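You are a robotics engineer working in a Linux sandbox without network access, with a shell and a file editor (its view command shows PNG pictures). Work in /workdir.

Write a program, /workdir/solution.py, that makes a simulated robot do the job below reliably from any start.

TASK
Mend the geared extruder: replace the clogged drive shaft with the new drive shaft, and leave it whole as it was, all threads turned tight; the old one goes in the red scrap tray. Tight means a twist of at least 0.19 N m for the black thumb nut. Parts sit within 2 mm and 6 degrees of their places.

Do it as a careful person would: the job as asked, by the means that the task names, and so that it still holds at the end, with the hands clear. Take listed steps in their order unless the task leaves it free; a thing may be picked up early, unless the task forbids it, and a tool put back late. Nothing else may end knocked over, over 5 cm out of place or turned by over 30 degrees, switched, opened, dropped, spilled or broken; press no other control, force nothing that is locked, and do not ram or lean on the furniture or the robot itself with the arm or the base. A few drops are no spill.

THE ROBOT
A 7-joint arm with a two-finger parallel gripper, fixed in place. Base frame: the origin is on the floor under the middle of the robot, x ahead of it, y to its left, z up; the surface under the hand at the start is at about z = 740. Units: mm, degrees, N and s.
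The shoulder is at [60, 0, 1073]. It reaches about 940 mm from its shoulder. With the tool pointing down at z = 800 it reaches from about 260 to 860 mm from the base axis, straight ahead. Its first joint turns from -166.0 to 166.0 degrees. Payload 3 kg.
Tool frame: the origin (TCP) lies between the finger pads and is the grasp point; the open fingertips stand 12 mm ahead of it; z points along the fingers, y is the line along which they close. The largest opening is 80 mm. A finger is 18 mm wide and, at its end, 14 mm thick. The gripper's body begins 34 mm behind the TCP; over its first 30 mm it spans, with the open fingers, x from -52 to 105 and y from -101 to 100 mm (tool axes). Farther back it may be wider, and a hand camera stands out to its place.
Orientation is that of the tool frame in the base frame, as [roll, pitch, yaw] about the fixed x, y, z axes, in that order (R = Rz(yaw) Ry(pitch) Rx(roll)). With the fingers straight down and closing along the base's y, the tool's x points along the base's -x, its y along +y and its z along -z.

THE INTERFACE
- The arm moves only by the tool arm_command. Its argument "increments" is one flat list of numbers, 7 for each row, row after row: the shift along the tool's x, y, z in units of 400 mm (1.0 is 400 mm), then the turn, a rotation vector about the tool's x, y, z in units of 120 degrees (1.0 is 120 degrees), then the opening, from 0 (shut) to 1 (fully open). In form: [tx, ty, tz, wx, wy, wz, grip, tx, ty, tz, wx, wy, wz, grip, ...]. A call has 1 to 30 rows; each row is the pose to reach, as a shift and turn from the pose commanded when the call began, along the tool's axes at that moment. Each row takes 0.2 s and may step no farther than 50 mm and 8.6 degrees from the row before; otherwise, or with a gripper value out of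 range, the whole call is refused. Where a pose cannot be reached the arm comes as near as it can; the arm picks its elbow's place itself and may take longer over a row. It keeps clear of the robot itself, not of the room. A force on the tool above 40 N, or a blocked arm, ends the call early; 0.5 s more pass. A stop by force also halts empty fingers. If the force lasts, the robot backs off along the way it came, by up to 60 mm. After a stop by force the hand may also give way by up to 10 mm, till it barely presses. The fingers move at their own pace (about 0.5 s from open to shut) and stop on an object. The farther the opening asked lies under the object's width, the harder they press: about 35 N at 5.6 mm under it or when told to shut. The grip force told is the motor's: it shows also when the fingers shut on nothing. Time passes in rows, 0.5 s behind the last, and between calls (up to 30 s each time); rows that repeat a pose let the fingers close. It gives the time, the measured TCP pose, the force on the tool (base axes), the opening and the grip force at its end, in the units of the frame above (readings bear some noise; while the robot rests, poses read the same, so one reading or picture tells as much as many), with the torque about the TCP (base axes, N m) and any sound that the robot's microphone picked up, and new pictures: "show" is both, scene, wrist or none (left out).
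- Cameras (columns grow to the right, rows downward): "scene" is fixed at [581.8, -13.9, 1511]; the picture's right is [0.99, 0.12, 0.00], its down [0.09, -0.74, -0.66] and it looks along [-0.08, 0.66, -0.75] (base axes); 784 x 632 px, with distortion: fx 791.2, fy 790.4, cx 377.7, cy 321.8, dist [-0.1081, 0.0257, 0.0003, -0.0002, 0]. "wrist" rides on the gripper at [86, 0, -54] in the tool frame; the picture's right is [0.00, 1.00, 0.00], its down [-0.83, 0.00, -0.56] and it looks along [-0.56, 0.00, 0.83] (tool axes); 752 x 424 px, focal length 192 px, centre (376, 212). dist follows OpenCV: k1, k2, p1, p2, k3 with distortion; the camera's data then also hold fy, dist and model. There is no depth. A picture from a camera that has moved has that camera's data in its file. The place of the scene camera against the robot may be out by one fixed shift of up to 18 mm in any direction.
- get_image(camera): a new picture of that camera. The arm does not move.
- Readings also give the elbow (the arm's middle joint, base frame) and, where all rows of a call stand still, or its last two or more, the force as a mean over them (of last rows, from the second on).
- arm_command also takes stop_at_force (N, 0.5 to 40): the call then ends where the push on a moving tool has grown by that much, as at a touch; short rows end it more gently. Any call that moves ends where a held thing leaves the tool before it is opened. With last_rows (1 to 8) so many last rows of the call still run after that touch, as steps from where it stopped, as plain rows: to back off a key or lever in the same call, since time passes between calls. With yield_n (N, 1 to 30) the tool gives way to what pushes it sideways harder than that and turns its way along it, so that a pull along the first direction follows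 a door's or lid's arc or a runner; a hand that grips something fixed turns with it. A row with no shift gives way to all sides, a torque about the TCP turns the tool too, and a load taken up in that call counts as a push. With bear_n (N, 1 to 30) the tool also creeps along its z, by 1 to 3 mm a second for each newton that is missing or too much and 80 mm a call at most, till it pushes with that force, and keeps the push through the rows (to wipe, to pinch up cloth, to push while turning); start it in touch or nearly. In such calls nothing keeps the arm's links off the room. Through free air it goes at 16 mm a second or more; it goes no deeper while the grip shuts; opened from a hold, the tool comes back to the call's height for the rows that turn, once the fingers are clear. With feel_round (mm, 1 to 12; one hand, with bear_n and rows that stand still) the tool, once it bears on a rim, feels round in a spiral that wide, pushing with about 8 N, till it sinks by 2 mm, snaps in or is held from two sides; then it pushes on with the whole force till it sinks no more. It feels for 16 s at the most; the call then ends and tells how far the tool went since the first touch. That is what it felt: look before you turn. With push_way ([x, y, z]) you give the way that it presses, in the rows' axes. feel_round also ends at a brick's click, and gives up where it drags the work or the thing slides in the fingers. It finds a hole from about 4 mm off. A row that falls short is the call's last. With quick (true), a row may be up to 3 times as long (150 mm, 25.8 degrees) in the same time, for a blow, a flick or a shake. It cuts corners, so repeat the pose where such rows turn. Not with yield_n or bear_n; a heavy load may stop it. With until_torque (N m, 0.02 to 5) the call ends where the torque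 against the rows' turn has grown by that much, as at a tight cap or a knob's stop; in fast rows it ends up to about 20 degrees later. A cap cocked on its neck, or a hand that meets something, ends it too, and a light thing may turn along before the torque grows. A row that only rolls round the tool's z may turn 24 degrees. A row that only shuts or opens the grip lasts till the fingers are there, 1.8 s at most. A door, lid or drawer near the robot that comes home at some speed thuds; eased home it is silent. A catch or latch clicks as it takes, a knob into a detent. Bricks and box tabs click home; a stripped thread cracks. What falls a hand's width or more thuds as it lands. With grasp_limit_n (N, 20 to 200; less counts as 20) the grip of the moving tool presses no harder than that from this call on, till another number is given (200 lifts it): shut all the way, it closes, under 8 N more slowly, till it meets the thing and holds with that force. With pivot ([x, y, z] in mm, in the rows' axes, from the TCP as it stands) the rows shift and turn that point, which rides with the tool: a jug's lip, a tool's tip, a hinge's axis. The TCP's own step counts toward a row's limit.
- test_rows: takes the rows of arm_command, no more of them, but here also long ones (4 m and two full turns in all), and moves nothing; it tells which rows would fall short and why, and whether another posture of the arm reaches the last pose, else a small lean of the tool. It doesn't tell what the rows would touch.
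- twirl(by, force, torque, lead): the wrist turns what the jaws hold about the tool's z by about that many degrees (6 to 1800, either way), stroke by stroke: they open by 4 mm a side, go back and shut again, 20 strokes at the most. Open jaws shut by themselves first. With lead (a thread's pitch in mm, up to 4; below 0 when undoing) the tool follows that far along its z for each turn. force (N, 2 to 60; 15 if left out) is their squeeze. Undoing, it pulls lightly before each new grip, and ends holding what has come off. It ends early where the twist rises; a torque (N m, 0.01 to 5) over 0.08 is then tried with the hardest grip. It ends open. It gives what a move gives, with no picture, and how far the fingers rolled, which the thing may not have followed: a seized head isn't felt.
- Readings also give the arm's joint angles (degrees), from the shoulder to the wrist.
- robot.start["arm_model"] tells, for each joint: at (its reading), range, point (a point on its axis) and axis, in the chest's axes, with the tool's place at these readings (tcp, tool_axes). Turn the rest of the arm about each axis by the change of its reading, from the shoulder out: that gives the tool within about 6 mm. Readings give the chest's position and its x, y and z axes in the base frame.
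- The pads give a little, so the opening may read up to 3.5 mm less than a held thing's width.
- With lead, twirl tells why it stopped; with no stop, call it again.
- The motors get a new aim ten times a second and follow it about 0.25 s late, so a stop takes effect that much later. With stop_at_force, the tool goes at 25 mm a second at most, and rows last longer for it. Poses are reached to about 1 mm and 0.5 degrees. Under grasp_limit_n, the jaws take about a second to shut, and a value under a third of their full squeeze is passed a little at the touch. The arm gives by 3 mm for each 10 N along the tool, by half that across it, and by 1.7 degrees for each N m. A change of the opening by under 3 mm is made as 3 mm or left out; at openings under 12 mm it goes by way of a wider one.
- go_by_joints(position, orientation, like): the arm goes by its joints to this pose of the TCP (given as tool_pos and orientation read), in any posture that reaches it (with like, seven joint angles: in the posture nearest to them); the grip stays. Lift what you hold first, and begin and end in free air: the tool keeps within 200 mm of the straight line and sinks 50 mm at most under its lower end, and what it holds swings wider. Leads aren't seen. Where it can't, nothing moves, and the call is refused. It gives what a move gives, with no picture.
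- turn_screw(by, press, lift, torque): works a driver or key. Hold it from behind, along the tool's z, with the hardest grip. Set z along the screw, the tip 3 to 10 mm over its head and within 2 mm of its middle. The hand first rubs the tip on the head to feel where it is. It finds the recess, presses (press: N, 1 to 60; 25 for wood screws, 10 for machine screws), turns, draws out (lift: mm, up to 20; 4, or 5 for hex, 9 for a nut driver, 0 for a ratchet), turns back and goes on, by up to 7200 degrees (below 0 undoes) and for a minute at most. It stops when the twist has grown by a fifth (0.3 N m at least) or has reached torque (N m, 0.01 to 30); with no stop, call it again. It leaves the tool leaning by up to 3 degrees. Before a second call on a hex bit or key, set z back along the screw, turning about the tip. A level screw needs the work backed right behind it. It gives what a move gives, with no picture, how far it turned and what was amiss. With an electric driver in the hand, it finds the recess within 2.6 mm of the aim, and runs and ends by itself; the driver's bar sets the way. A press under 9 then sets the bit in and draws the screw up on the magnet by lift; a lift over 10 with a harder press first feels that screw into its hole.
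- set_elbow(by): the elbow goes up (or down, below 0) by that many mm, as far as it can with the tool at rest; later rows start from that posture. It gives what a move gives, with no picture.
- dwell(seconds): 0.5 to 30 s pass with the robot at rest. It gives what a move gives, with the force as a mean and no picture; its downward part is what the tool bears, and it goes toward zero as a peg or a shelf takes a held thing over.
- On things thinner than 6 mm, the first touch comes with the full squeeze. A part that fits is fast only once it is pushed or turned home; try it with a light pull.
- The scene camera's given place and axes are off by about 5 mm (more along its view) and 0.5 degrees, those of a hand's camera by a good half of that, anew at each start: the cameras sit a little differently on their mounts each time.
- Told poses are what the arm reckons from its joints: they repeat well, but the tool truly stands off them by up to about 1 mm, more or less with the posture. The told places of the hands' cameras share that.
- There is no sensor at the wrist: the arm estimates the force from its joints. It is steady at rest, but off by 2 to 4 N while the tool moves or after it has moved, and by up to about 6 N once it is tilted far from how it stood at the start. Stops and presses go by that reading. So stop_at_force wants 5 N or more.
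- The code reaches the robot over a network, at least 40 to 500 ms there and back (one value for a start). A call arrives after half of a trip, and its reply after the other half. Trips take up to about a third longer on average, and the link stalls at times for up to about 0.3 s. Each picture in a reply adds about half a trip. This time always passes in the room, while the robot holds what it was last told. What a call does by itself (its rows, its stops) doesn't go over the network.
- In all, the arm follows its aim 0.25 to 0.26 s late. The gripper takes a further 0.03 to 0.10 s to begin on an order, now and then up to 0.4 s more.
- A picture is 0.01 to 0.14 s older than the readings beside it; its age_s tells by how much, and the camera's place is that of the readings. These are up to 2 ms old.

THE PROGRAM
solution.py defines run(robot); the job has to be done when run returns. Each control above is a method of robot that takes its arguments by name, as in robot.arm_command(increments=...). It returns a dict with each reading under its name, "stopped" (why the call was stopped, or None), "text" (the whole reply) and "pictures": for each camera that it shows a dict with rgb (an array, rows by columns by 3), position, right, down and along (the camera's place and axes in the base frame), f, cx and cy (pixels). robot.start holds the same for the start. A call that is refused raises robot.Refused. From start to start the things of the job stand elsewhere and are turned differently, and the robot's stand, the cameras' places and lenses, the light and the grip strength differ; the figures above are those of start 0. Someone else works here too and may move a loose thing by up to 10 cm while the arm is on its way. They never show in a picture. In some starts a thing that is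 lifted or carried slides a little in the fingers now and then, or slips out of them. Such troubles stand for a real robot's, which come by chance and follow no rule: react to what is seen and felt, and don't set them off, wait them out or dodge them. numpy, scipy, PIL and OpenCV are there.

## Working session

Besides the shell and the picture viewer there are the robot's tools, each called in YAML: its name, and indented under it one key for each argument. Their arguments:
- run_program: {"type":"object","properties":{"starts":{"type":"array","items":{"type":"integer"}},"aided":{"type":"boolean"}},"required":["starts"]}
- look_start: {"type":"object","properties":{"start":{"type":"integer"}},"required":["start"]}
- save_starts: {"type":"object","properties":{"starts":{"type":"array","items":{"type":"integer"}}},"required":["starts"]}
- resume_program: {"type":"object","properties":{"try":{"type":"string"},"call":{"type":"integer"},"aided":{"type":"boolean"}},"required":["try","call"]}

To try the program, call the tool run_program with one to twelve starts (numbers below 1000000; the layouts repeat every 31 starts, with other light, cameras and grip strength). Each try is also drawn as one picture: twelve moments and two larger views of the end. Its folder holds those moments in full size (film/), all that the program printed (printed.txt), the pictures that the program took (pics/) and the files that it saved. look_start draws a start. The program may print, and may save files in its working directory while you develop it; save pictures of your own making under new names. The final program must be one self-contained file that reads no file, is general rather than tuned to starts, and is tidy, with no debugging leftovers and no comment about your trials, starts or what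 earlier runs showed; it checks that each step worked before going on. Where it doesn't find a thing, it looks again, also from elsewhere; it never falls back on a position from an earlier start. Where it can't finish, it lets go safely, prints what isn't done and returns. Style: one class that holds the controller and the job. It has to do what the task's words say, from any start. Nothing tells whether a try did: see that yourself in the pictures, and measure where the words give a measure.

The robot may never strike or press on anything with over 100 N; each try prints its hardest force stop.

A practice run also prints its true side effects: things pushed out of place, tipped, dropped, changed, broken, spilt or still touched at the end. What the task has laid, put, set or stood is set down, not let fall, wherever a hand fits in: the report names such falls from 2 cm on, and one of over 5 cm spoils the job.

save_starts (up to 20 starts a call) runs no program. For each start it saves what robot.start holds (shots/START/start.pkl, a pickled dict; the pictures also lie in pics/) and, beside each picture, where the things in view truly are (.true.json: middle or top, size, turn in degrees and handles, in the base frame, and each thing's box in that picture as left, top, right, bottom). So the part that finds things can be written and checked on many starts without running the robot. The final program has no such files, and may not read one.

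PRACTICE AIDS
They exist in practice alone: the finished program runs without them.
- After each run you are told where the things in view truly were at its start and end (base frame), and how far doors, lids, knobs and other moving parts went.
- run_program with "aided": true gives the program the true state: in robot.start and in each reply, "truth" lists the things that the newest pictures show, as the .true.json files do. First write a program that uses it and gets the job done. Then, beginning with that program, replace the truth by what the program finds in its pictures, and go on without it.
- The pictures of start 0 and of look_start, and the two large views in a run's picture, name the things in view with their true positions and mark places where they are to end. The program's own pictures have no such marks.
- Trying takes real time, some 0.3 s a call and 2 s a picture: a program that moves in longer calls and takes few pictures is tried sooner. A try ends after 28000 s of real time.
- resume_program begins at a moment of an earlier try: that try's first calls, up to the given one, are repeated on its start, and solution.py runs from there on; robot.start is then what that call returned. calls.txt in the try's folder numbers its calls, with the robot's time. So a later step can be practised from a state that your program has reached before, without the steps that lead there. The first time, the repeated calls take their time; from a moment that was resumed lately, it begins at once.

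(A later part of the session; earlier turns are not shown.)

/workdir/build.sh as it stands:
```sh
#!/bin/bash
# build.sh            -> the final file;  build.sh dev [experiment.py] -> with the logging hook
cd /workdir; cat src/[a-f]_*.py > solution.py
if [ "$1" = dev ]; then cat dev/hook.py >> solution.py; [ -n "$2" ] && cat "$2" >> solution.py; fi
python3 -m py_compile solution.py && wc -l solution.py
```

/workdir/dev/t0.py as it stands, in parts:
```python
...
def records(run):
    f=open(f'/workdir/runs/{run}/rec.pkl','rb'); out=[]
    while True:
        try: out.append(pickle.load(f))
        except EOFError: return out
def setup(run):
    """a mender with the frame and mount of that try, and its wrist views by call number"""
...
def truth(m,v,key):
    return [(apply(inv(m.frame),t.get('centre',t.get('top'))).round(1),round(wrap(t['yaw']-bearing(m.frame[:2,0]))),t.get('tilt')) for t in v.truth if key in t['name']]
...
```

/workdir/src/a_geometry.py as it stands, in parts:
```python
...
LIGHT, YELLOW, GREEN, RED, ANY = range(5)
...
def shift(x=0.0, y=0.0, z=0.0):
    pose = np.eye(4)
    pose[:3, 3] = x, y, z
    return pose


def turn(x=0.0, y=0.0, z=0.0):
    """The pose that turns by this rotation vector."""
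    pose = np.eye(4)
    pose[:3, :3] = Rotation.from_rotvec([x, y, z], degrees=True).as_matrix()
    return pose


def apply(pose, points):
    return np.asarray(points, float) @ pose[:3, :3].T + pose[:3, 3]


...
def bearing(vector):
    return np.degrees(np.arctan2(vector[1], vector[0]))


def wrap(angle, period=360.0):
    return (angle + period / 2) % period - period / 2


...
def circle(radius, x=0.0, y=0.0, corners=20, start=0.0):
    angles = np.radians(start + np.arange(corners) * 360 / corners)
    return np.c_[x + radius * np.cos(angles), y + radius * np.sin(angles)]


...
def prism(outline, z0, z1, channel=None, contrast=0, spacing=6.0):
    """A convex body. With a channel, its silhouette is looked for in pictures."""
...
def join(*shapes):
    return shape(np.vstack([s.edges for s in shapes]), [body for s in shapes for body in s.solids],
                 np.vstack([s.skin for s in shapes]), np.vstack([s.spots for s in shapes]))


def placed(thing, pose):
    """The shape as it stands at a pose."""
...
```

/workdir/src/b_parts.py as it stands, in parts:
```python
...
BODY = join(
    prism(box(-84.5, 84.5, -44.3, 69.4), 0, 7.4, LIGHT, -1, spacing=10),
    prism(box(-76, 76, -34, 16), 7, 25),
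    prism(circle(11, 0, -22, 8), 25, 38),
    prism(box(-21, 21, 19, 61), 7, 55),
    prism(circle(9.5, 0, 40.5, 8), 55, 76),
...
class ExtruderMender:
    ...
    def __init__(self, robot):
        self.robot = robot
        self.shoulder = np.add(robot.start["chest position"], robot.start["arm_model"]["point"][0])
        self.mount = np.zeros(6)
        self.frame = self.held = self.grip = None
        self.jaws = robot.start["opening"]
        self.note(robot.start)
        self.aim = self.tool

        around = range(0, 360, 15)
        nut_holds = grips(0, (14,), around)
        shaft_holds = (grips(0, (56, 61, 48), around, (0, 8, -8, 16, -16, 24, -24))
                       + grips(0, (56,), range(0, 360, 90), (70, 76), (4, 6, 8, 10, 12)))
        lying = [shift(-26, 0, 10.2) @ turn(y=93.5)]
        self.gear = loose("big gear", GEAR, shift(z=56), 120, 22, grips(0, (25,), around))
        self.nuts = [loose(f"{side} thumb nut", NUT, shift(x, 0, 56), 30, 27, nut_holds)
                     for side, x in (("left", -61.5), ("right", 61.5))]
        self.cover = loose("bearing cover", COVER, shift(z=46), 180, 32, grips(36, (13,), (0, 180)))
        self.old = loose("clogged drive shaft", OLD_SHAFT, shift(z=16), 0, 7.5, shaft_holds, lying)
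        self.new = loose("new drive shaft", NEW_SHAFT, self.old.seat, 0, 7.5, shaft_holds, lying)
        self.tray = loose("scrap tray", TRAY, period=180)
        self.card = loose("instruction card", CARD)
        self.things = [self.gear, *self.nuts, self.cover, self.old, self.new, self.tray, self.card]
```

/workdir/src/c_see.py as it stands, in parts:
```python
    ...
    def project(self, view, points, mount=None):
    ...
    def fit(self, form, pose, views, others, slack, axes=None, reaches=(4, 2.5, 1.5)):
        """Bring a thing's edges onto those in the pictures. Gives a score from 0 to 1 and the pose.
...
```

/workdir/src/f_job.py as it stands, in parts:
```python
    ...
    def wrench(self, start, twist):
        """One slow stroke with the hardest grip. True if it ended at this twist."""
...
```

View /tmp/a.png

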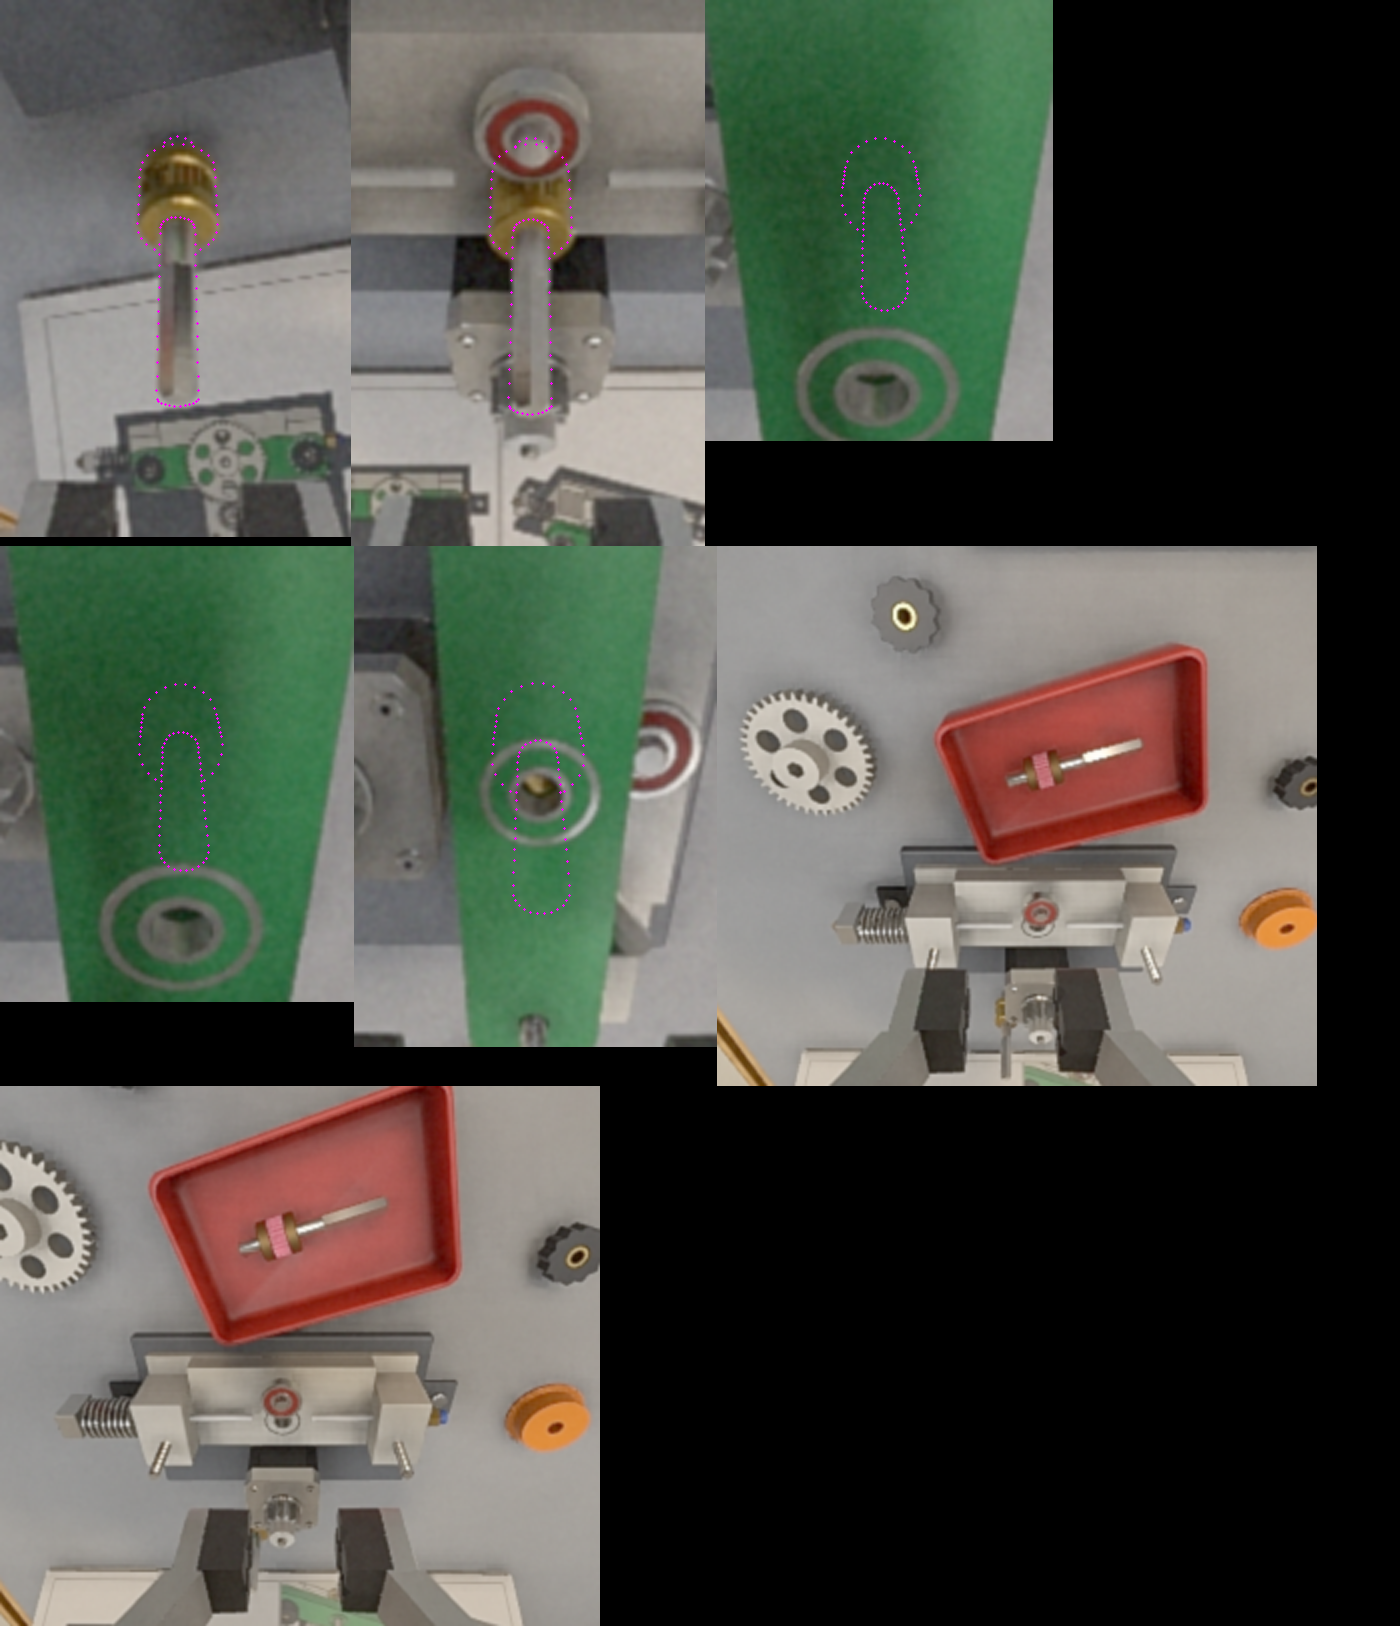

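```bash
cd /workdir/dev; for s in 1 16 11 23; do echo == $s; ./lg 035_start$s 400 | grep "GRIP bear\|CONFIRM bear" | sed 's/\[0\.[0-9]*,.*[0-9]\] \(moved\|\[\)/\1/; s/bearing cover//; s/true.*//' | head -5; ./lg 035_start$s | sed -n '/CARRY new/,$p' | grep "CARRY\|low \|wrench\|twirl" | awk '{ if ($3=="CARRY") printf "\n%s %s: ",$4,$5; else if ($3=="low") {gsub(/[\[\]]/,""); printf "(%s %s %s) ",$4,$5,$6} else if ($3 ~ /wrench/) printf "W%s ", ($0 ~ /torque/ ? "!" : "-"); else printf "T " }'; echo; done; python3 - <<'E'
from t0 import *
for s in (1,16,11,23):
    rec=records(f'035_start{s}'); print(s,[(re.findall(r'row (\d+)',o['stopped'] or '') or ['-'])[0] for n,k,o in rec if 'until_torque' in k], max(o['gripper_force'] for n,k,o in rec if n=='arm_command'), any('crack' in o.get('text','') for n,k,o in rec if isinstance(o,dict)))
    m,V=setup(f'035_start{s}'); print('   ',[[t[1] for t in truth(m,v,'black thumb') if t[0][2]>60] for k,v in V.items() if k>125])
E
```

```text
== 1
67 t494 CONFIRM  [-0.2 -0.1 46. ] yaw -0.0 lean 0.0 err [0.7 0.8 0.2] 
74 t515 GRIP  [ 0. -0.1 0. ] err [ 0.8 0.9 -0.4] 
114 t586 CONFIRM  [-100.5 -148.9 0. ] yaw -30.2 lean 0.0 err [-0.1 1.3 0.2] 
120 t598 GRIP  moved [ 0.3 -0.2 -0. ] [-0. -0.3 0. ] err [ 0.1 0.9 -0.4] 
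126 t609 CONFIRM  [ 0.4 0.4 46. ] yaw -0.1 lean 0.0 err [0.5 0.6 0.2] 

new shaft: (118.5 -70.9 55.5) (0.1 1.1 70.8) 
bearing cover: (-131.3 -130.6 12.4) (-36. 0.3 58.6) 
left nut: (-79.2 -88.6 13.6) (-62.4 -0. 75.7) (-61.8 -1. 75.9) T T T W! W! W! 
right nut: (81.6 -133.7 14.7) (61.7 0.6 76.4) (62.3 -0.5 75.8) T T T W! W! W! 
big gear: (1.1 -104.1 25.1) (-0. -0.3 107.8) (0.3 -0.2 108.) (-0.2 -0.1 107.9) (-0.1 -0.7 107.9) (-0.3 -0.6 102.2) (-0.1 0.2 81.3) 
== 16
66 t480 CONFIRM  [ 0.3 0. 46. ] yaw -0.0 lean 0.0 err [-0.1 -0.2 0.3] 
73 t498 GRIP  [-0. -0. 0.] err [-0.1 -0.2 -0.4] 
114 t566 CONFIRM  [0.01] [ 100. -150. 0.] yaw 29.9 lean 0.0 err [-8.1 49.9 0.3] 
120 t578 CONFIRM  [ 108. -200.1 0. ] yaw 29.7 lean 0.0 err [-0.1 -0.2 0.3] 
126 t589 GRIP  [ 0.1 -4.5 0. ] err [ 0.1 -0.5 -0.6] 

new shaft: (-230.7 -53.7 56.6) (0.6 -0.7 72.2) 
bearing cover: (139.7 -181.7 13.) (37.1 0.8 58.8) 
left nut: (-100.3 -89.8 13.8) (-61.1 0.4 75.8) (-62.2 -0.5 75.9) T T T W! W! W! 
right nut: (79.9 -88.1 14.1) (63.1 0.9 76.) (61.3 0.5 75.7) T T T W! W! W! 
big gear: (0.5 -104.6 25.) (0.6 0.7 107.6) (0.2 -0.4 107.9) (0.5 0. 107.6) (0.5 0. 107.5) (0.7 -0.4 95.5) (0.4 0. 80.9) 
== 11
84 t513 CONFIRM  [-0.2 -0.2 46. ] yaw -0.0 lean 0.0 err [1.2 1.1 0.7] 
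91 t534 GRIP  [ 0.1 -0.2 0. ] err [1.1 1. 0.5] 
131 t598 CONFIRM  [ -60.3 -179.6 0. ] yaw -30.3 lean 0.0 err [0.8 1.7 0.7] 
137 t609 GRIP  [ 0. -0.1 -0. ] err [0.9 1. 0.5] 
142 t616 GRIP  [-0. -0. -0.] err [1.3 1.4 0.5] 

new shaft: (25.9 -165.8 56.3) (-0.9 1.6 71.8) 
bearing cover: (-91.2 -161.1 12.7) (-36.6 -0.1 80.) (-36.1 -0.4 58.5) 
left nut: (-99.5 -90.8 14.2) (-62.5 -0.9 75.9) (-61.7 0. 75.8) T T T W! W! W! 
right nut: (80. -88.4 14.4) (61.4 0.3 76.) (63. -0.5 76.3) T T T T T W! W! W! 
big gear: (-19.6 -104.2 25.1) (-0.3 0.2 108.) (-0.2 0.2 107.9) (-0.1 0.1 97.6) (-0. 0.2 82.6) 
== 23
67 t504 CONFIRM  [-0.2 0.3 46. ] yaw -0.1 lean 0.0 err [ 0.6 0.6 -0.2] 
74 t524 GRIP  [ 0.2 -0.1 0. ] err [ 0.1 0.3 -0.8] 
115 t595 CONFIRM  [ -99.7 -148.5 0. ] yaw -30.2 lean 0.0 err [ 0.1 1.6 -0.2] 
121 t607 GRIP  [ 0.1 -0.1 0. ] err [ 0.2 1.1 -0.3] 
126 t615 GRIP  [-0.1 -0.1 0. ] err [ 0.3 0.9 -1.2] 

new shaft: (55.9 92.6 60.5) (-0.4 2.7 76.1) 
bearing cover: (-130.8 -130.2 12.8) (-36.8 0. 79.) (-36.7 -0.1 79.5) (-36.4 1.1 80.5) (-37.4 0.2 79.8) (-37.5 -0.5 59.8) 
left nut: (-79.2 -87.8 14.) (-62.5 0.5 75.8) (-62.1 -0.1 76.1) T T T W! W! W! 
right nut: (80.2 -89.5 14.1) (61.7 -0.1 75.8) (62.8 -0.4 76.5) T T T W! W! W! 
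big gear: (0.4 -105.9 24.4) (-0.3 -1.1 96.) (-0.3 -1.1 80.7) 
1 ['4', '4', '8', '4', '4', '8'] 44.7 False
    [[], [], [150], [150], [150], [120], [120], [120, -150], [120, -150], [120, -150], [120, -179], [120, -179], [120, -179], [120, -179]]
16 ['12', '4', '4', '4', '4', '8'] 41.9 False
    [[], [], [], [149], [149], [149], [120], [120], [120, 180], [120, -179], [120, -179], [120, 150], [120, 150], [120, 150], [120, 150]]
11 ['4', '17', '10', '16', '8', '4'] 41.4 False
    [[], [], [], [], [], [], [-59], [-59], [-59], [-91], [-91], [-91, -150], [-91, -150], [-91, -150], [-91, 175], [-91, 175], [-91, 175], [-91, 175]]
23 ['11', '14', '7', '12', '4', '4'] 44.6 False
    [[], [], [], [], [], [], [180], [180], [180], [169], [169], [169, 179], [169, 180], [169, 180], [169, 152], [169, 152], [169, 152], [169, 152]]
```

```bash
cd /workdir/dev; grep -n "twirl\|wrench>order\|tighten>wrench\|nut" ../runs/035_start23/log.txt | sed -n '12,40p' | cut -c1-190
cat > x2.py <<'E'

def EXPERIMENT(m, r):
        c = m.tool.copy(); m.jaws = 41
        def yaw():
            return min((t for t in r.get_image(camera='wrist')['truth'] if 'black thumb' in t['name']), key=lambda t: norm(t['centre'] - m.tool[:3, 3]))['yaw']
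        print(yaw())
        for i, lim in enumerate((.45, .45, .45, .6, .6, .6, .8, .8, .8)):
            m.wrench(c @ turn(z=-30 + 11 * i % 30), lim)
            print(lim, m.opening, round(wrap(bearing(m.tool[:2, 0]) - bearing((c @ turn(z=-30 + 11 * i % 30))[:2, 0]))), yaw())
E
cd ..; ./build.sh dev dev/x2.py
```

```text
67:59 t491 GRIP right thumb nut [0.34, 0.33, 0.34, 0.35, 0.34] moved [-0.  -0.1 -0.2] [ 0.  -0.5  5.4] err [ 0.9  0.4 -0.1] true yaw 173 tilt 1
160:147 t648 CARRY left thumb nut fit_nut
163:150 t654 CONFIRM left thumb nut [0.53, 0.53, 0.51, 0.55] [-79.4 -88.1   0. ] yaw 1.5 lean 0.0 err [0.6 1.3 0.3] true yaw -178 tilt 0
169:156 t665 GRIP left thumb nut [0.28, 0.28, 0.31, 0.22, 0.24] moved [-0.1 -0.2  0.8] [0.  0.5 0.2] err [ 0.4  1.7 -0.8] true yaw 180 tilt 0
175:162 t673 CONFIRM left thumb nut [0.52, 0.52, 0.52, 0.52] [-62.    0.1  62. ] yaw -0.0 lean 0.0 err [0.2 1.1 0.3] true yaw 180 tilt 0
178:165 t676 CONFIRM left thumb nut [0.45, 0.45, 0.45, 0.46] [-62.2  -0.1  62. ] yaw -0.6 lean 0.0 err [0.1 0.9 0.3] true yaw 180 tilt 0
181:168 t743    run>tighten twirl [-63.2  -0.5  74.5] q7 105.1 F [-0.1, -0.2, -0.2] op 41.3  ['fingers rolled: 1000.0']
182:169 t803    run>tighten twirl [-62.3  -0.6  72.1] q7 105.9 F [0.9, -0.1, 0.1] op 41.3  ['fingers rolled: 900.0']
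183:170 t846    run>tighten twirl [-61.8  -0.9  72.3] q7 -48.0 F [0.4, -0.2, 0.1] op 41.6 the twist at the wrist rose to the torque asked for ['fingers rolled: 245.0']
185:172 t854    tighten>wrench arm_c [-62.3   0.   69.5] q7 23.9 F [-0.2, 0.7, 0.6] op 25.7 stopped in row 11: the torque grew by the amount asked; the  
188:175 t862    tighten>wrench arm_c [-62.3  -0.1  70.7] q7 38.4 F [0.4, -1.0, 1.6] op 25.7 stopped in row 14: the torque grew by the amount asked; the  
191:178 t868    tighten>wrench arm_c [-62.4  -0.4  69.9] q7 38.4 F [0.9, 2.1, -0.3] op 25.7 stopped in row 7: the torque grew by the amount asked; the c 
194:181 t870 CONFIRM left thumb nut [0.52, 0.53, 0.53, 0.54] [-62.    0.2  56. ] yaw -11.0 lean 0.0 err [0.2 1.1 0.3] true yaw 169 tilt 0
195:181 t870 CARRY right thumb nut fit_nut
198:184 t875 CONFIRM right thumb nut [0.55, 0.54, 0.55, 0.55] [ 80.  -89.6   0. ] yaw -1.9 lean 0.0 err [0.9 0.6 0.3] true yaw 178 tilt 0
204:190 t886 GRIP right thumb nut [0.32, 0.37, 0.26, 0.26, 0.31] moved [-0.1 -0.3 -0.1] [0.1 0.1 1.1] err [ 0.6  1.2 -1. ] true yaw 179 tilt 0
210:196 t893 CONFIRM right thumb nut [0.48, 0.48, 0.48, 0.48] [61.9 -0.5 62. ] yaw 0.2 lean 0.0 err [1.1 0.5 0.3] true yaw 180 tilt 0
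213:199 t896 CONFIRM right thumb nut [0.44, 0.44, 0.47, 0.43] [62.2 -0.5 62. ] yaw 1.7 lean 0.0 err [1.4 0.6 0.3] true yaw 180 tilt 0
216:202 t965    run>tighten twirl [62.  -1.1 74.3] q7 104.4 F [0.2, 1.4, 0.4] op 41.3  ['fingers rolled: 1010.0']
217:203 t1025    run>tighten twirl [61.5 -0.8 72.6] q7 105.2 F [-0.2, 1.4, -0.3] op 41.3  ['fingers rolled: 900.0']
218:204 t1059    run>tighten twirl [61.5 -0.5 72.7] q7 -14.7 F [-0.3, -1.3, -1.0] op 40.8 the twist at the wrist rose to the torque asked for ['fingers rolled: 275.0']
220:206 t1065    tighten>wrench arm_c [61.7 -0.6 70.2] q7 15.0 F [0.1, -0.3, -1.1] op 25.7 stopped in row 12: the torque grew by the amount asked; the  
223:209 t1070    tighten>wrench arm_c [61.7 -0.7 70.3] q7 14.9 F [0.9, 0.4, -1.1] op 25.7 stopped in row 4: the torque grew by the amount asked; the c 
226:212 t1074    tighten>wrench arm_c [61.8 -0.6 70.3] q7 24.1 F [-0.5, -0.5, 0.5] op 26.3 stopped in row 4: the torque grew by the amount asked; the c 
229:215 t1077 CONFIRM right thumb nut [0.53, 0.55, 0.55, 0.55] [61.8 -0.3 56. ] yaw 2.5 lean 0.0 err [1.  0.7 0.3] true yaw 152 tilt 0
1112 solution.py
```

```bash
cd /workdir; grep "wrench>set_jaws" runs/035_start16/log.txt | cut -c1-60; grep "wrench>set_jaws" runs/035_start1/log.txt | cut -c1-60
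```

```text
159 t807    wrench>set_jaws arm_c [-61.5  -0.8  70.4] q7 25.
162 t811    wrench>set_jaws arm_c [-61.6  -0.9  70.1] q7 25.
165 t816    wrench>set_jaws arm_c [-61.4  -0.3  70. ] q7 33.
192 t1005    wrench>set_jaws arm_c [62.8  0.2 69.8] q7 18.0 
195 t1009    wrench>set_jaws arm_c [62.9  0.1 69.7] q7 28.2 
198 t1016    wrench>set_jaws arm_c [63.2  0.3 69.6] q7 45.0 
152 t805    wrench>set_jaws arm_c [-62.7  -0.9  70. ] q7 4.4
155 t810    wrench>set_jaws arm_c [-62.7  -0.7  70.1] q7 15.
158 t816    wrench>set_jaws arm_c [-62.7  -0.7  69.9] q7 30.
186 t1015    wrench>set_jaws arm_c [61.4 -0.3 70.1] q7 -2.9 
189 t1019    wrench>set_jaws arm_c [61.7  0.  69.5] q7 6.5 F
192 t1026    wrench>set_jaws arm_c [61.7 -0.2 69.7] q7 23.7 
```

resume_program:
  try: "035_start23"
  call: 179
  aided: true

```text
start 23: the program ran to its end; ended at 960 s after 37 calls; force stops 0; side effects: none; picture: runs/036_start23/film.png
truly, at the start (base frame, mm): idler bearing middle [543.0, 543.0, 775.0], turned -45.0 degrees; new drive shaft middle [661.0, 583.0, 775.0], turned 133.0 degrees; green bearing cover middle [559.0, 559.0, 791.0], turned -45.0 degrees; small white gear middle [587.0, 587.0, 807.0], turned 45.0 degrees; big white gear middle [559.0, 559.0, 808.0], turned -45.0 degrees; black thumb nut middle [515.0, 602.0, 803.0], turned -45.0 degrees; black thumb nut middle [602.0, 515.0, 803.0], turned -45.0 degrees; clogged drive shaft middle [559.0, 559.0, 790.0], turned -45.0 degrees; red scrap tray top [714.0, 424.0, 744.0], turned -45.0 degrees
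truly, at the end (base frame, mm): idler bearing middle [543.0, 543.0, 775.0], turned -51.0 degrees; new drive shaft middle [545.0, 572.0, 778.0], turned -129.0 degrees; green bearing cover middle [559.0, 558.0, 791.0], turned -45.0 degrees; small white gear middle [587.0, 587.0, 807.0], turned 45.0 degrees; big white gear middle [484.0, 485.0, 752.0], turned -45.0 degrees; black thumb nut middle [515.0, 602.0, 803.0], turned 92.0 degrees; black thumb nut middle [552.0, 439.0, 747.0], turned 133.0 degrees; clogged drive shaft middle [712.0, 421.0, 753.0], turned -45.0 degrees; red scrap tray top [714.0, 424.0, 744.0], turned -45.0 degrees; orange shaft holder middle [449.0, 689.0, 747.0], turned -45.0 degrees; leaflet middle [658.0, 784.0, 873.0], turned -44.0 degrees; narrow terminal block middle [328.0, 789.0, 754.0], turned -45.0 degrees; red scrap tray middle [714.0, 424.0, 754.0], turned -45.0 degrees; wide terminal block middle [304.0, 813.0, 754.0], turned -45.0 degrees; white plug holder middle [290.0, 827.0, 745.0], turned -45.0 degrees; blue fuse middle [277.0, 840.0, 753.0], turned -45.0 degrees
truly, parts that move: brown pizza box inner wall turns from 90 (shut) to 0 (open) degrees: 0 at the start, 0 to 0 on the way, 0 at the end; brown pizza box wall top turns from 90 (shut) to 0 (open) degrees: -0 at the start, -0 to -0 on the way, -0 at the end; brown pizza box left front ear turns from 90 (shut) to 0 (open) degrees: -0 at the start, -0 to -0 on the way, -0 at the end; brown pizza box front wall turns from 90 (shut) to 0 (open) degrees: -0 at the start, -0 to -0 on the way, -0 at the end; brown pizza box right front ear turns from 90 (shut) to 0 (open) degrees: -0 at the start, -0 to -0 on the way, -0 at the end
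124.0
0.45 40.7 -1 122.0
0.45 41.2 -1 122.0
0.45 40.7 -13 118.0
0.6 40.8 -20 103.0
0.6 40.8 -8 102.0
0.6 41.3 -43 99.0
0.8 41.0 -43 96.0
0.8 40.8 -43 94.0
0.8 41.2 -43 92.0
t 959.5 calls 37 cpu 1
```

```bash
cd /workdir; ls runs | wc -l; grep -l "left the tool" runs/*/printed.txt runs/*/calls.txt runs/*/log.txt 2>/dev/null; grep -h -B2 -A1 "left the tool" runs/*/printed.txt | cut -c1-220 | head -30; ls runs | tr '\n' ' '; cd dev; cat > t13.py <<'E'
from t0 import *
def sh(s,rb=0):
    return join(prism(circle(3.95, corners=12), 0, 8.6+rb, ANY, spacing=3),prism(circle(9.05, corners=24), 8.6+rb, 26.2+s[0], *s[2], spacing=3),prism(circle(3.9, corners=24), 26.2+s[0], 67.6+s[1], ANY, spacing=3))
D=[]
for run in ('035_start1','035_start11','035_start16','035_start23','035_start30','028_start0'):
    m,V=setup(run)
    for l in open(f'/workdir/runs/{run}/log.txt'):
        if 'CONFIRM new' in l or 'CONFIRM clog' in l:
            k=int(l.split()[0]); v=V[k]; new='new' in l
            t=[t for t in v.truth if ('new drive' if new else 'clogged') in t['name']][0]; seat=t['centre'][2]>785
            g=np.mean([t['centre'][:2] for w in V.values() for t in w.truth if 'small white' in t['name'] or 'idler' in t['name']][:2],0)
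            e=apply(m.frame,[0,9.25,0])[:2]-g
            P=m.frame@shift(z=16) if seat else shift(*(t['centre'][:2]+e),m.frame[2,3])
            D.append((m,v,P,new,seat))
for a,b,rb in ((0,0,0),(1,1,1),(1.3,1.4,1),(1.8,1.4,1.3),(1,1.4,0.5)):
    R={}
    for m,v,P,new,seat in D:
        s,p=m.fit(sh((a,b,(YELLOW,1) if new else (ANY,0)),rb),P,[v],placed(BODY,m.frame).solids,(2,2,0,0,0,0))
        R.setdefault((new,seat),[]).append((s,((p-P)[:3,3]@v.tool[:3,:3])[0]))
    print(a,b,rb,*[f"{k}: {np.mean(r,0)[0]:.2f} {np.array(r)[:,1].round(1)}" for k,r in R.items()])
E
python3 t13.py
```

```text
61
runs/009_start0/printed.txt
[go] t=466.8 p=[370.0, 604.8, 880.5] o=[-179.9, -0.1, -134.9] F=[0.7, 0.8, 0.2] T=[-0.03, -0.03, -0.12] open=7.1 gf=34.5 q7=22.1 stop=None
      truth new drive shaft [370.0, 605.0, 854.0] -27.0 0 [820.0, 889.0]
[go] t=468.4 p=[524.5, 566.5, 880.4] o=[179.9, -0.3, -134.8] F=[1.6, -1.0, 0.6] T=[0.17, 0.0, -0.01] open=0.0 gf=25.4 q7=8.6 stop=stopped in row 5: the held thing left the tool; the commanded pose is now the measured one
     stopped in row 5: the held thing left the tool; the commanded pose is now the measured one
[go] t=469.8 p=[559.3, 558.7, 832.1] o=[179.8, -0.3, -134.7] F=[0.8, -1.1, 1.0] T=[0.2, 0.02, -0.04] open=0.0 gf=25.2 q7=6.0 stop=None
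002_start1 004_start0 005_start0 006_start0 007_start0 008_start0 009_start0 010_start0 011_start0 012_start0 013_start0 014_start0 015_start0 016_start0 016_start11 016_start14 016_start19 016_start20 016_start27 016_start3 016_start7 017_start0 017_start1 017_start11 017_start13 017_start16 017_start23 018_start11 019_start11 019_start26 020_start11 021_start11 022_start11 022_start42 023_start11 023_start42 024_start19 025_start11 025_start42 026_start42 027_start0 027_start16 028_start0 028_start1 028_start13 028_start16 029_start1 030_start0 031_start0 032_start0 033_start0 034_start0 035_start1 035_start11 035_start12 035_start13 035_start16 035_start18 035_start23 035_start30 036_start23 0 0 0 (False, True): 0.53 [-0.4 -1.1 -1.3 -1.3 -1.5 -1.3] (True, False): 0.46 [-2.1 -1.2 -1.3 -2.3 -1.3] (True, True): 0.45 [-0.8 -1.  -0.4 -1.8 -1.2]
1 1 1 (False, True): 0.49 [ 0.8 -0.5 -0.7 -0.8 -1.  -0.7] (True, False): 0.44 [-1.7 -0.7 -0.8 -1.3 -0.8] (True, True): 0.43 [-0.2 -0.7  0.1 -0.8 -0.7]
1.3 1.4 1 (False, True): 0.49 [-0.3 -0.3 -0.5 -0.6 -0.8 -0.5] (True, False): 0.43 [-1.7 -0.7 -0.7 -0.9 -0.6] (True, True): 0.42 [-0.  -0.4  0.3 -0.6 -0.6]
1.8 1.4 1.3 (False, True): 0.49 [ 1.3  0.1 -0.1 -0.3 -0.5  0. ] (True, False): 0.40 [-1.4 -0.5 -0.5 -0.7 -0.3] (True, True): 0.42 [ 0.2 -0.1  0.7 -0.1 -0.2]
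1 1.4 0.5 (False, True): 0.50 [-0.9 -0.5 -0.7 -0.9 -0.9 -0.7] (True, False): 0.42 [-2.  -0.9 -1.1 -1.2 -0.9] (True, True): 0.43 [-0.3 -0.5  0.  -0.9 -0.9]
```

```bash
cd /workdir/dev; python3 - <<'E'
from t0 import *
r=records('035_start1')[0][2]; print(r['arm_model']['range'])
for run in ('035_start1','035_start11','035_start16','035_start23','035_start30','028_start0'):
    m,V=setup(run); out=[]
    for l in open(f'/workdir/runs/{run}/log.txt'):
        if 'SPOT clog' in l or 'CONFIRM clog' in l:
            v=V[int(l.split()[0])]; t=[t for t in v.truth if 'clogged' in t['name']][0]
            logs=np.log(v.rgb+8); s=logs[::4,::4].reshape(-1,3); logs-=np.median(s-s.mean(1,keepdims=True),0)+np.median(s)
            R,G,B=cv2.split(logs); P=np.minimum(R,B)-G; x,y=m.project(v,np.array(t['centre'],float)).astype(int)
            w=P[max(y-45,0):y+45,x-45:x+45]; Q=P.copy(); Q[max(y-60,0):y+60,x-60:x+60]=0
            out.append((round(float(np.sort(w.ravel())[-40]),2),int((w>.12).sum()),int((Q>.12).sum())))
    print(run,out)
E
```

```text
[[-164.0, 164.0], [-99.0, 99.0], [-164.0, 164.0], [6.0, 174.0], [-164.0, 164.0], [-33.0, 179.0], [-209.0, 119.0]]
035_start1 [(0.06, 10, 42), (0.25, 127, 67)]
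035_start11 [(0.05, 13, 42), (0.25, 142, 2)]
035_start16 [(0.03, 5, 0), (0.28, 134, 5)]
035_start23 [(0.09, 25, 203), (0.29, 319, 331)]
035_start30 [(0.03, 1, 75), (0.16, 84, 128), (0.21, 139, 129)]
028_start0 [(0.04, 7, 74), (0.3, 246, 501)]
```

```bash
cd /workdir; ls; ls dev src; wc -l src/*.py; cat build.sh; cat src/a_geometry.py
```

```text
__pycache__
build.sh
dev
mont.py
pics
runs
shots
solution.py
src
start0
tab.py
dev:
__pycache__
base.py
cal.pkl
ed.py
geo.py
hook.py
lg
m1.py
m2.py
m3.py
m4.py
mast_exp.py
show.py
t0.py
t1.py
t10.py
t11.py
t12.py
t13.py
t2.py
t3.py
t4.py
t5.py
t6.py
t7.py
t8.py
t9.py
unhook_exp.py
vlib.py
x1.py
x2.py

src:
a_geometry.py
b_parts.py
c_see.py
d_move.py
e_find.py
f_job.py
  182 src/a_geometry.py
  135 src/b_parts.py
  166 src/c_see.py
  174 src/d_move.py
  135 src/e_find.py
  251 src/f_job.py
 1043 total
#!/bin/bash
# build.sh            -> the final file;  build.sh dev [experiment.py] -> with the logging hook
cd /workdir; cat src/[a-f]_*.py > solution.py
if [ "$1" = dev ]; then cat dev/hook.py >> solution.py; [ -n "$2" ] && cat "$2" >> solution.py; fi
python3 -m py_compile solution.py && wc -l solution.py
"""Replace the clogged drive shaft of the geared extruder.

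Lengths are in mm and angles in degrees. Poses are 4 x 4 matrices in the base frame. The
extruder's own frame lies on the table under the drive shaft, with x toward the hot end and
y toward the motor. Each loose part's frame lies in the middle of its underside.
"""
from contextlib import suppress
from functools import cache
from itertools import product
from types import SimpleNamespace

import cv2
import numpy as np
from numpy.linalg import inv, norm
from scipy.optimize import least_squares
from scipy.spatial.transform import Rotation
from scipy.stats import gmean

LIGHT, YELLOW, GREEN, RED, ANY = range(5)
UP = np.array([0.0, 0.0, 1.0])
DOWN = np.diag([-1.0, 1.0, -1.0, 1.0])
TABLE_HEIGHT = 740.0
TIGHT_TWIST = 0.35
HOVER = 36.0
SPARE_OPENING = 14.0


# ---------------------------------------------------------------- poses

def shift(x=0.0, y=0.0, z=0.0):
    pose = np.eye(4)
    pose[:3, 3] = x, y, z
    return pose


def turn(x=0.0, y=0.0, z=0.0):
    """The pose that turns by this rotation vector."""
    pose = np.eye(4)
    pose[:3, :3] = Rotation.from_rotvec([x, y, z], degrees=True).as_matrix()
    return pose


def apply(pose, points):
    return np.asarray(points, float) @ pose[:3, :3].T + pose[:3, 3]


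def rotvec(pose):
    return Rotation.from_matrix(pose[:3, :3]).as_rotvec(degrees=True)


def bearing(vector):
    return np.degrees(np.arctan2(vector[1], vector[0]))


def wrap(angle, period=360.0):
    return (angle + period / 2) % period - period / 2


def lean(pose):
    """How far the pose's z axis leans from straight up."""
    return np.degrees(np.arccos(np.clip(pose[2, 2], -1, 1)))


def grid(xs, ys, zs=(0,)):
    return np.array(list(product(xs, ys, zs)), float)


# ---------------------------------------------------------------- shapes

def circle(radius, x=0.0, y=0.0, corners=20, start=0.0):
    angles = np.radians(start + np.arange(corners) * 360 / corners)
    return np.c_[x + radius * np.cos(angles), y + radius * np.sin(angles)]


def box(x0, x1, y0, y1, radius=0.0):
    """A rectangle's outline, anticlockwise, with rounded corners."""
    middles = [(x1 - radius, y1 - radius), (x0 + radius, y1 - radius),
               (x0 + radius, y0 + radius), (x1 - radius, y0 + radius)]
    if not radius:
        return np.array(middles, float)
    return np.vstack([circle(radius, x, y, 12, 90 * i)[:4] for i, (x, y) in enumerate(middles)])


def cogs(count, root, tip, profile, start=0.0):
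    """A toothed outline. The profile gives a tooth's corners as (part of a pitch, at the tip)."""
    corners = [(start + (i + at) * 360 / count, tip if out else root)
               for i in range(count) for at, out in profile]
    return np.vstack([circle(radius, corners=1, start=angle) for angle, radius in corners])


def sides(outline, spacing):
    """Points along an outline at z = 0, with the way it runs and its outward normal there."""
    rows = []
    for a, b in zip(outline, np.roll(outline, -1, 0)):
        count = max(1, round(norm(b - a) / spacing))
        x, y = (b - a) / norm(b - a)
        rows += [[*(a + (b - a) * (i + 0.5) / count), 0, x, y, 0, y, -x, 0] for i in range(count)]
    return np.array(rows)


def shape(edges=(), solids=(), skin=(), spots=()):
    """What is known of a thing's form.

    edges: rows of point, tangent, the normals of the two faces that meet there, colour channel,
        contrast (+1: more of the colour inside, -1: less, 0: either), whether it is a marking,
        and the size of the detail that it belongs to
    solids: convex bodies, each as rows of outward normal and offset
    skin: points on the surface
    spots: rows of a point, a colour channel (LIGHT stands for black) and whether it shows there
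    """
    return SimpleNamespace(edges=np.reshape(edges, (-1, 16)), solids=list(solids),
                           skin=np.reshape(skin, (-1, 3)), spots=np.reshape(spots, (-1, 5)))


def edge_rows(points, tangents, first, second, *labels):
    columns = [np.broadcast_to(v, points.shape) for v in (points, tangents, first, second)]
    return np.hstack(columns + [np.tile(labels, (len(points), 1))])


def marking(outline, z, channel, contrast, facing=1, detail=np.inf):
    """An outline on a flat face that looks up (facing 1) or down (-1)."""
    at, way, out = np.split(sides(outline, 5), 3, axis=1)
    return shape(edge_rows(at + z * UP, way, facing * UP, out, channel, contrast, 1, detail))


def prism(outline, z0, z1, channel=None, contrast=0, spacing=6.0):
    """A convex body. With a channel, its silhouette is looked for in pictures."""
    at, way, out = np.split(sides(outline, spacing), 3, axis=1)
    normals = sides(outline, np.inf)[:, 6:]
    corners = np.c_[outline, np.zeros(len(outline))]
    planes = np.vstack([np.c_[normals, np.sum(normals * corners, 1)], [*UP, z1], [*-UP, -z0]])
    count = max(1, round((z1 - z0) / min(spacing, 4)))
    rim, middle = np.vstack([at, corners]), corners.mean(0)
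    skin = [rim + z * UP for z in np.linspace(z0, z1, count // 3 + 2)]
    skin += [middle + (at[::2] - middle) * part + z1 * UP for part in (0.2, 0.6)]
    edges = []
    if channel is not None:
        edges = [edge_rows(at + z * UP, way, side * UP, out, channel, contrast, 0, np.inf)
                 for z, side in ((z0, -1), (z1, 1))]
        edges += [edge_rows(corners + z * UP, UP, np.roll(normals, 1, 0), normals,
                            channel, contrast, 0, np.inf)
                  for z in z0 + (np.arange(count) + 0.5) * (z1 - z0) / count]
    return shape(np.vstack(edges) if edges else (), [planes], np.vstack(skin))


def spots(channel, points, shows=True):
    return shape(spots=[[*point, channel, shows] for point in points])


def join(*shapes):
    return shape(np.vstack([s.edges for s in shapes]), [body for s in shapes for body in s.solids],
                 np.vstack([s.skin for s in shapes]), np.vstack([s.spots for s in shapes]))


def placed(thing, pose):
    """The shape as it stands at a pose."""
    rotation = pose[:3, :3]
    edges, colours = thing.edges.copy(), thing.spots.copy()
    edges[:, :12] = (edges[:, :12].reshape(-1, 3) @ rotation.T).reshape(-1, 12)
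    edges[:, :3] += pose[:3, 3]
    colours[:, :3] = apply(pose, colours[:, :3])
    solids = [np.c_[body[:, :3] @ rotation.T, body[:, 3] + body[:, :3] @ rotation.T @ pose[:3, 3]]
              for body in thing.solids]
    return shape(edges, solids, apply(pose, thing.skin), colours)


def hidden(points, eye, solids):
    """Which points a solid hides from the eye."""
    result = np.zeros(len(points), bool)
    for body in solids:
        rate = (points - eye) @ body[:, :3].T
        reach = (body[:, 3] - 0.3 - body[:, :3] @ eye) / np.where(np.abs(rate) < 1e-9, 1e-9, rate)
        enters = np.where(rate <= -1e-9, reach, 0).max(1)
        leaves = np.where(rate > -1e-9, reach, 1).min(1)
        result |= enters < leaves
    return result


def gap(points, solids):
    """About how far the nearest point lies outside the nearest solid."""
    return min((points @ body[:, :3].T - body[:, 3]).max(1).min() for body in solids)
```

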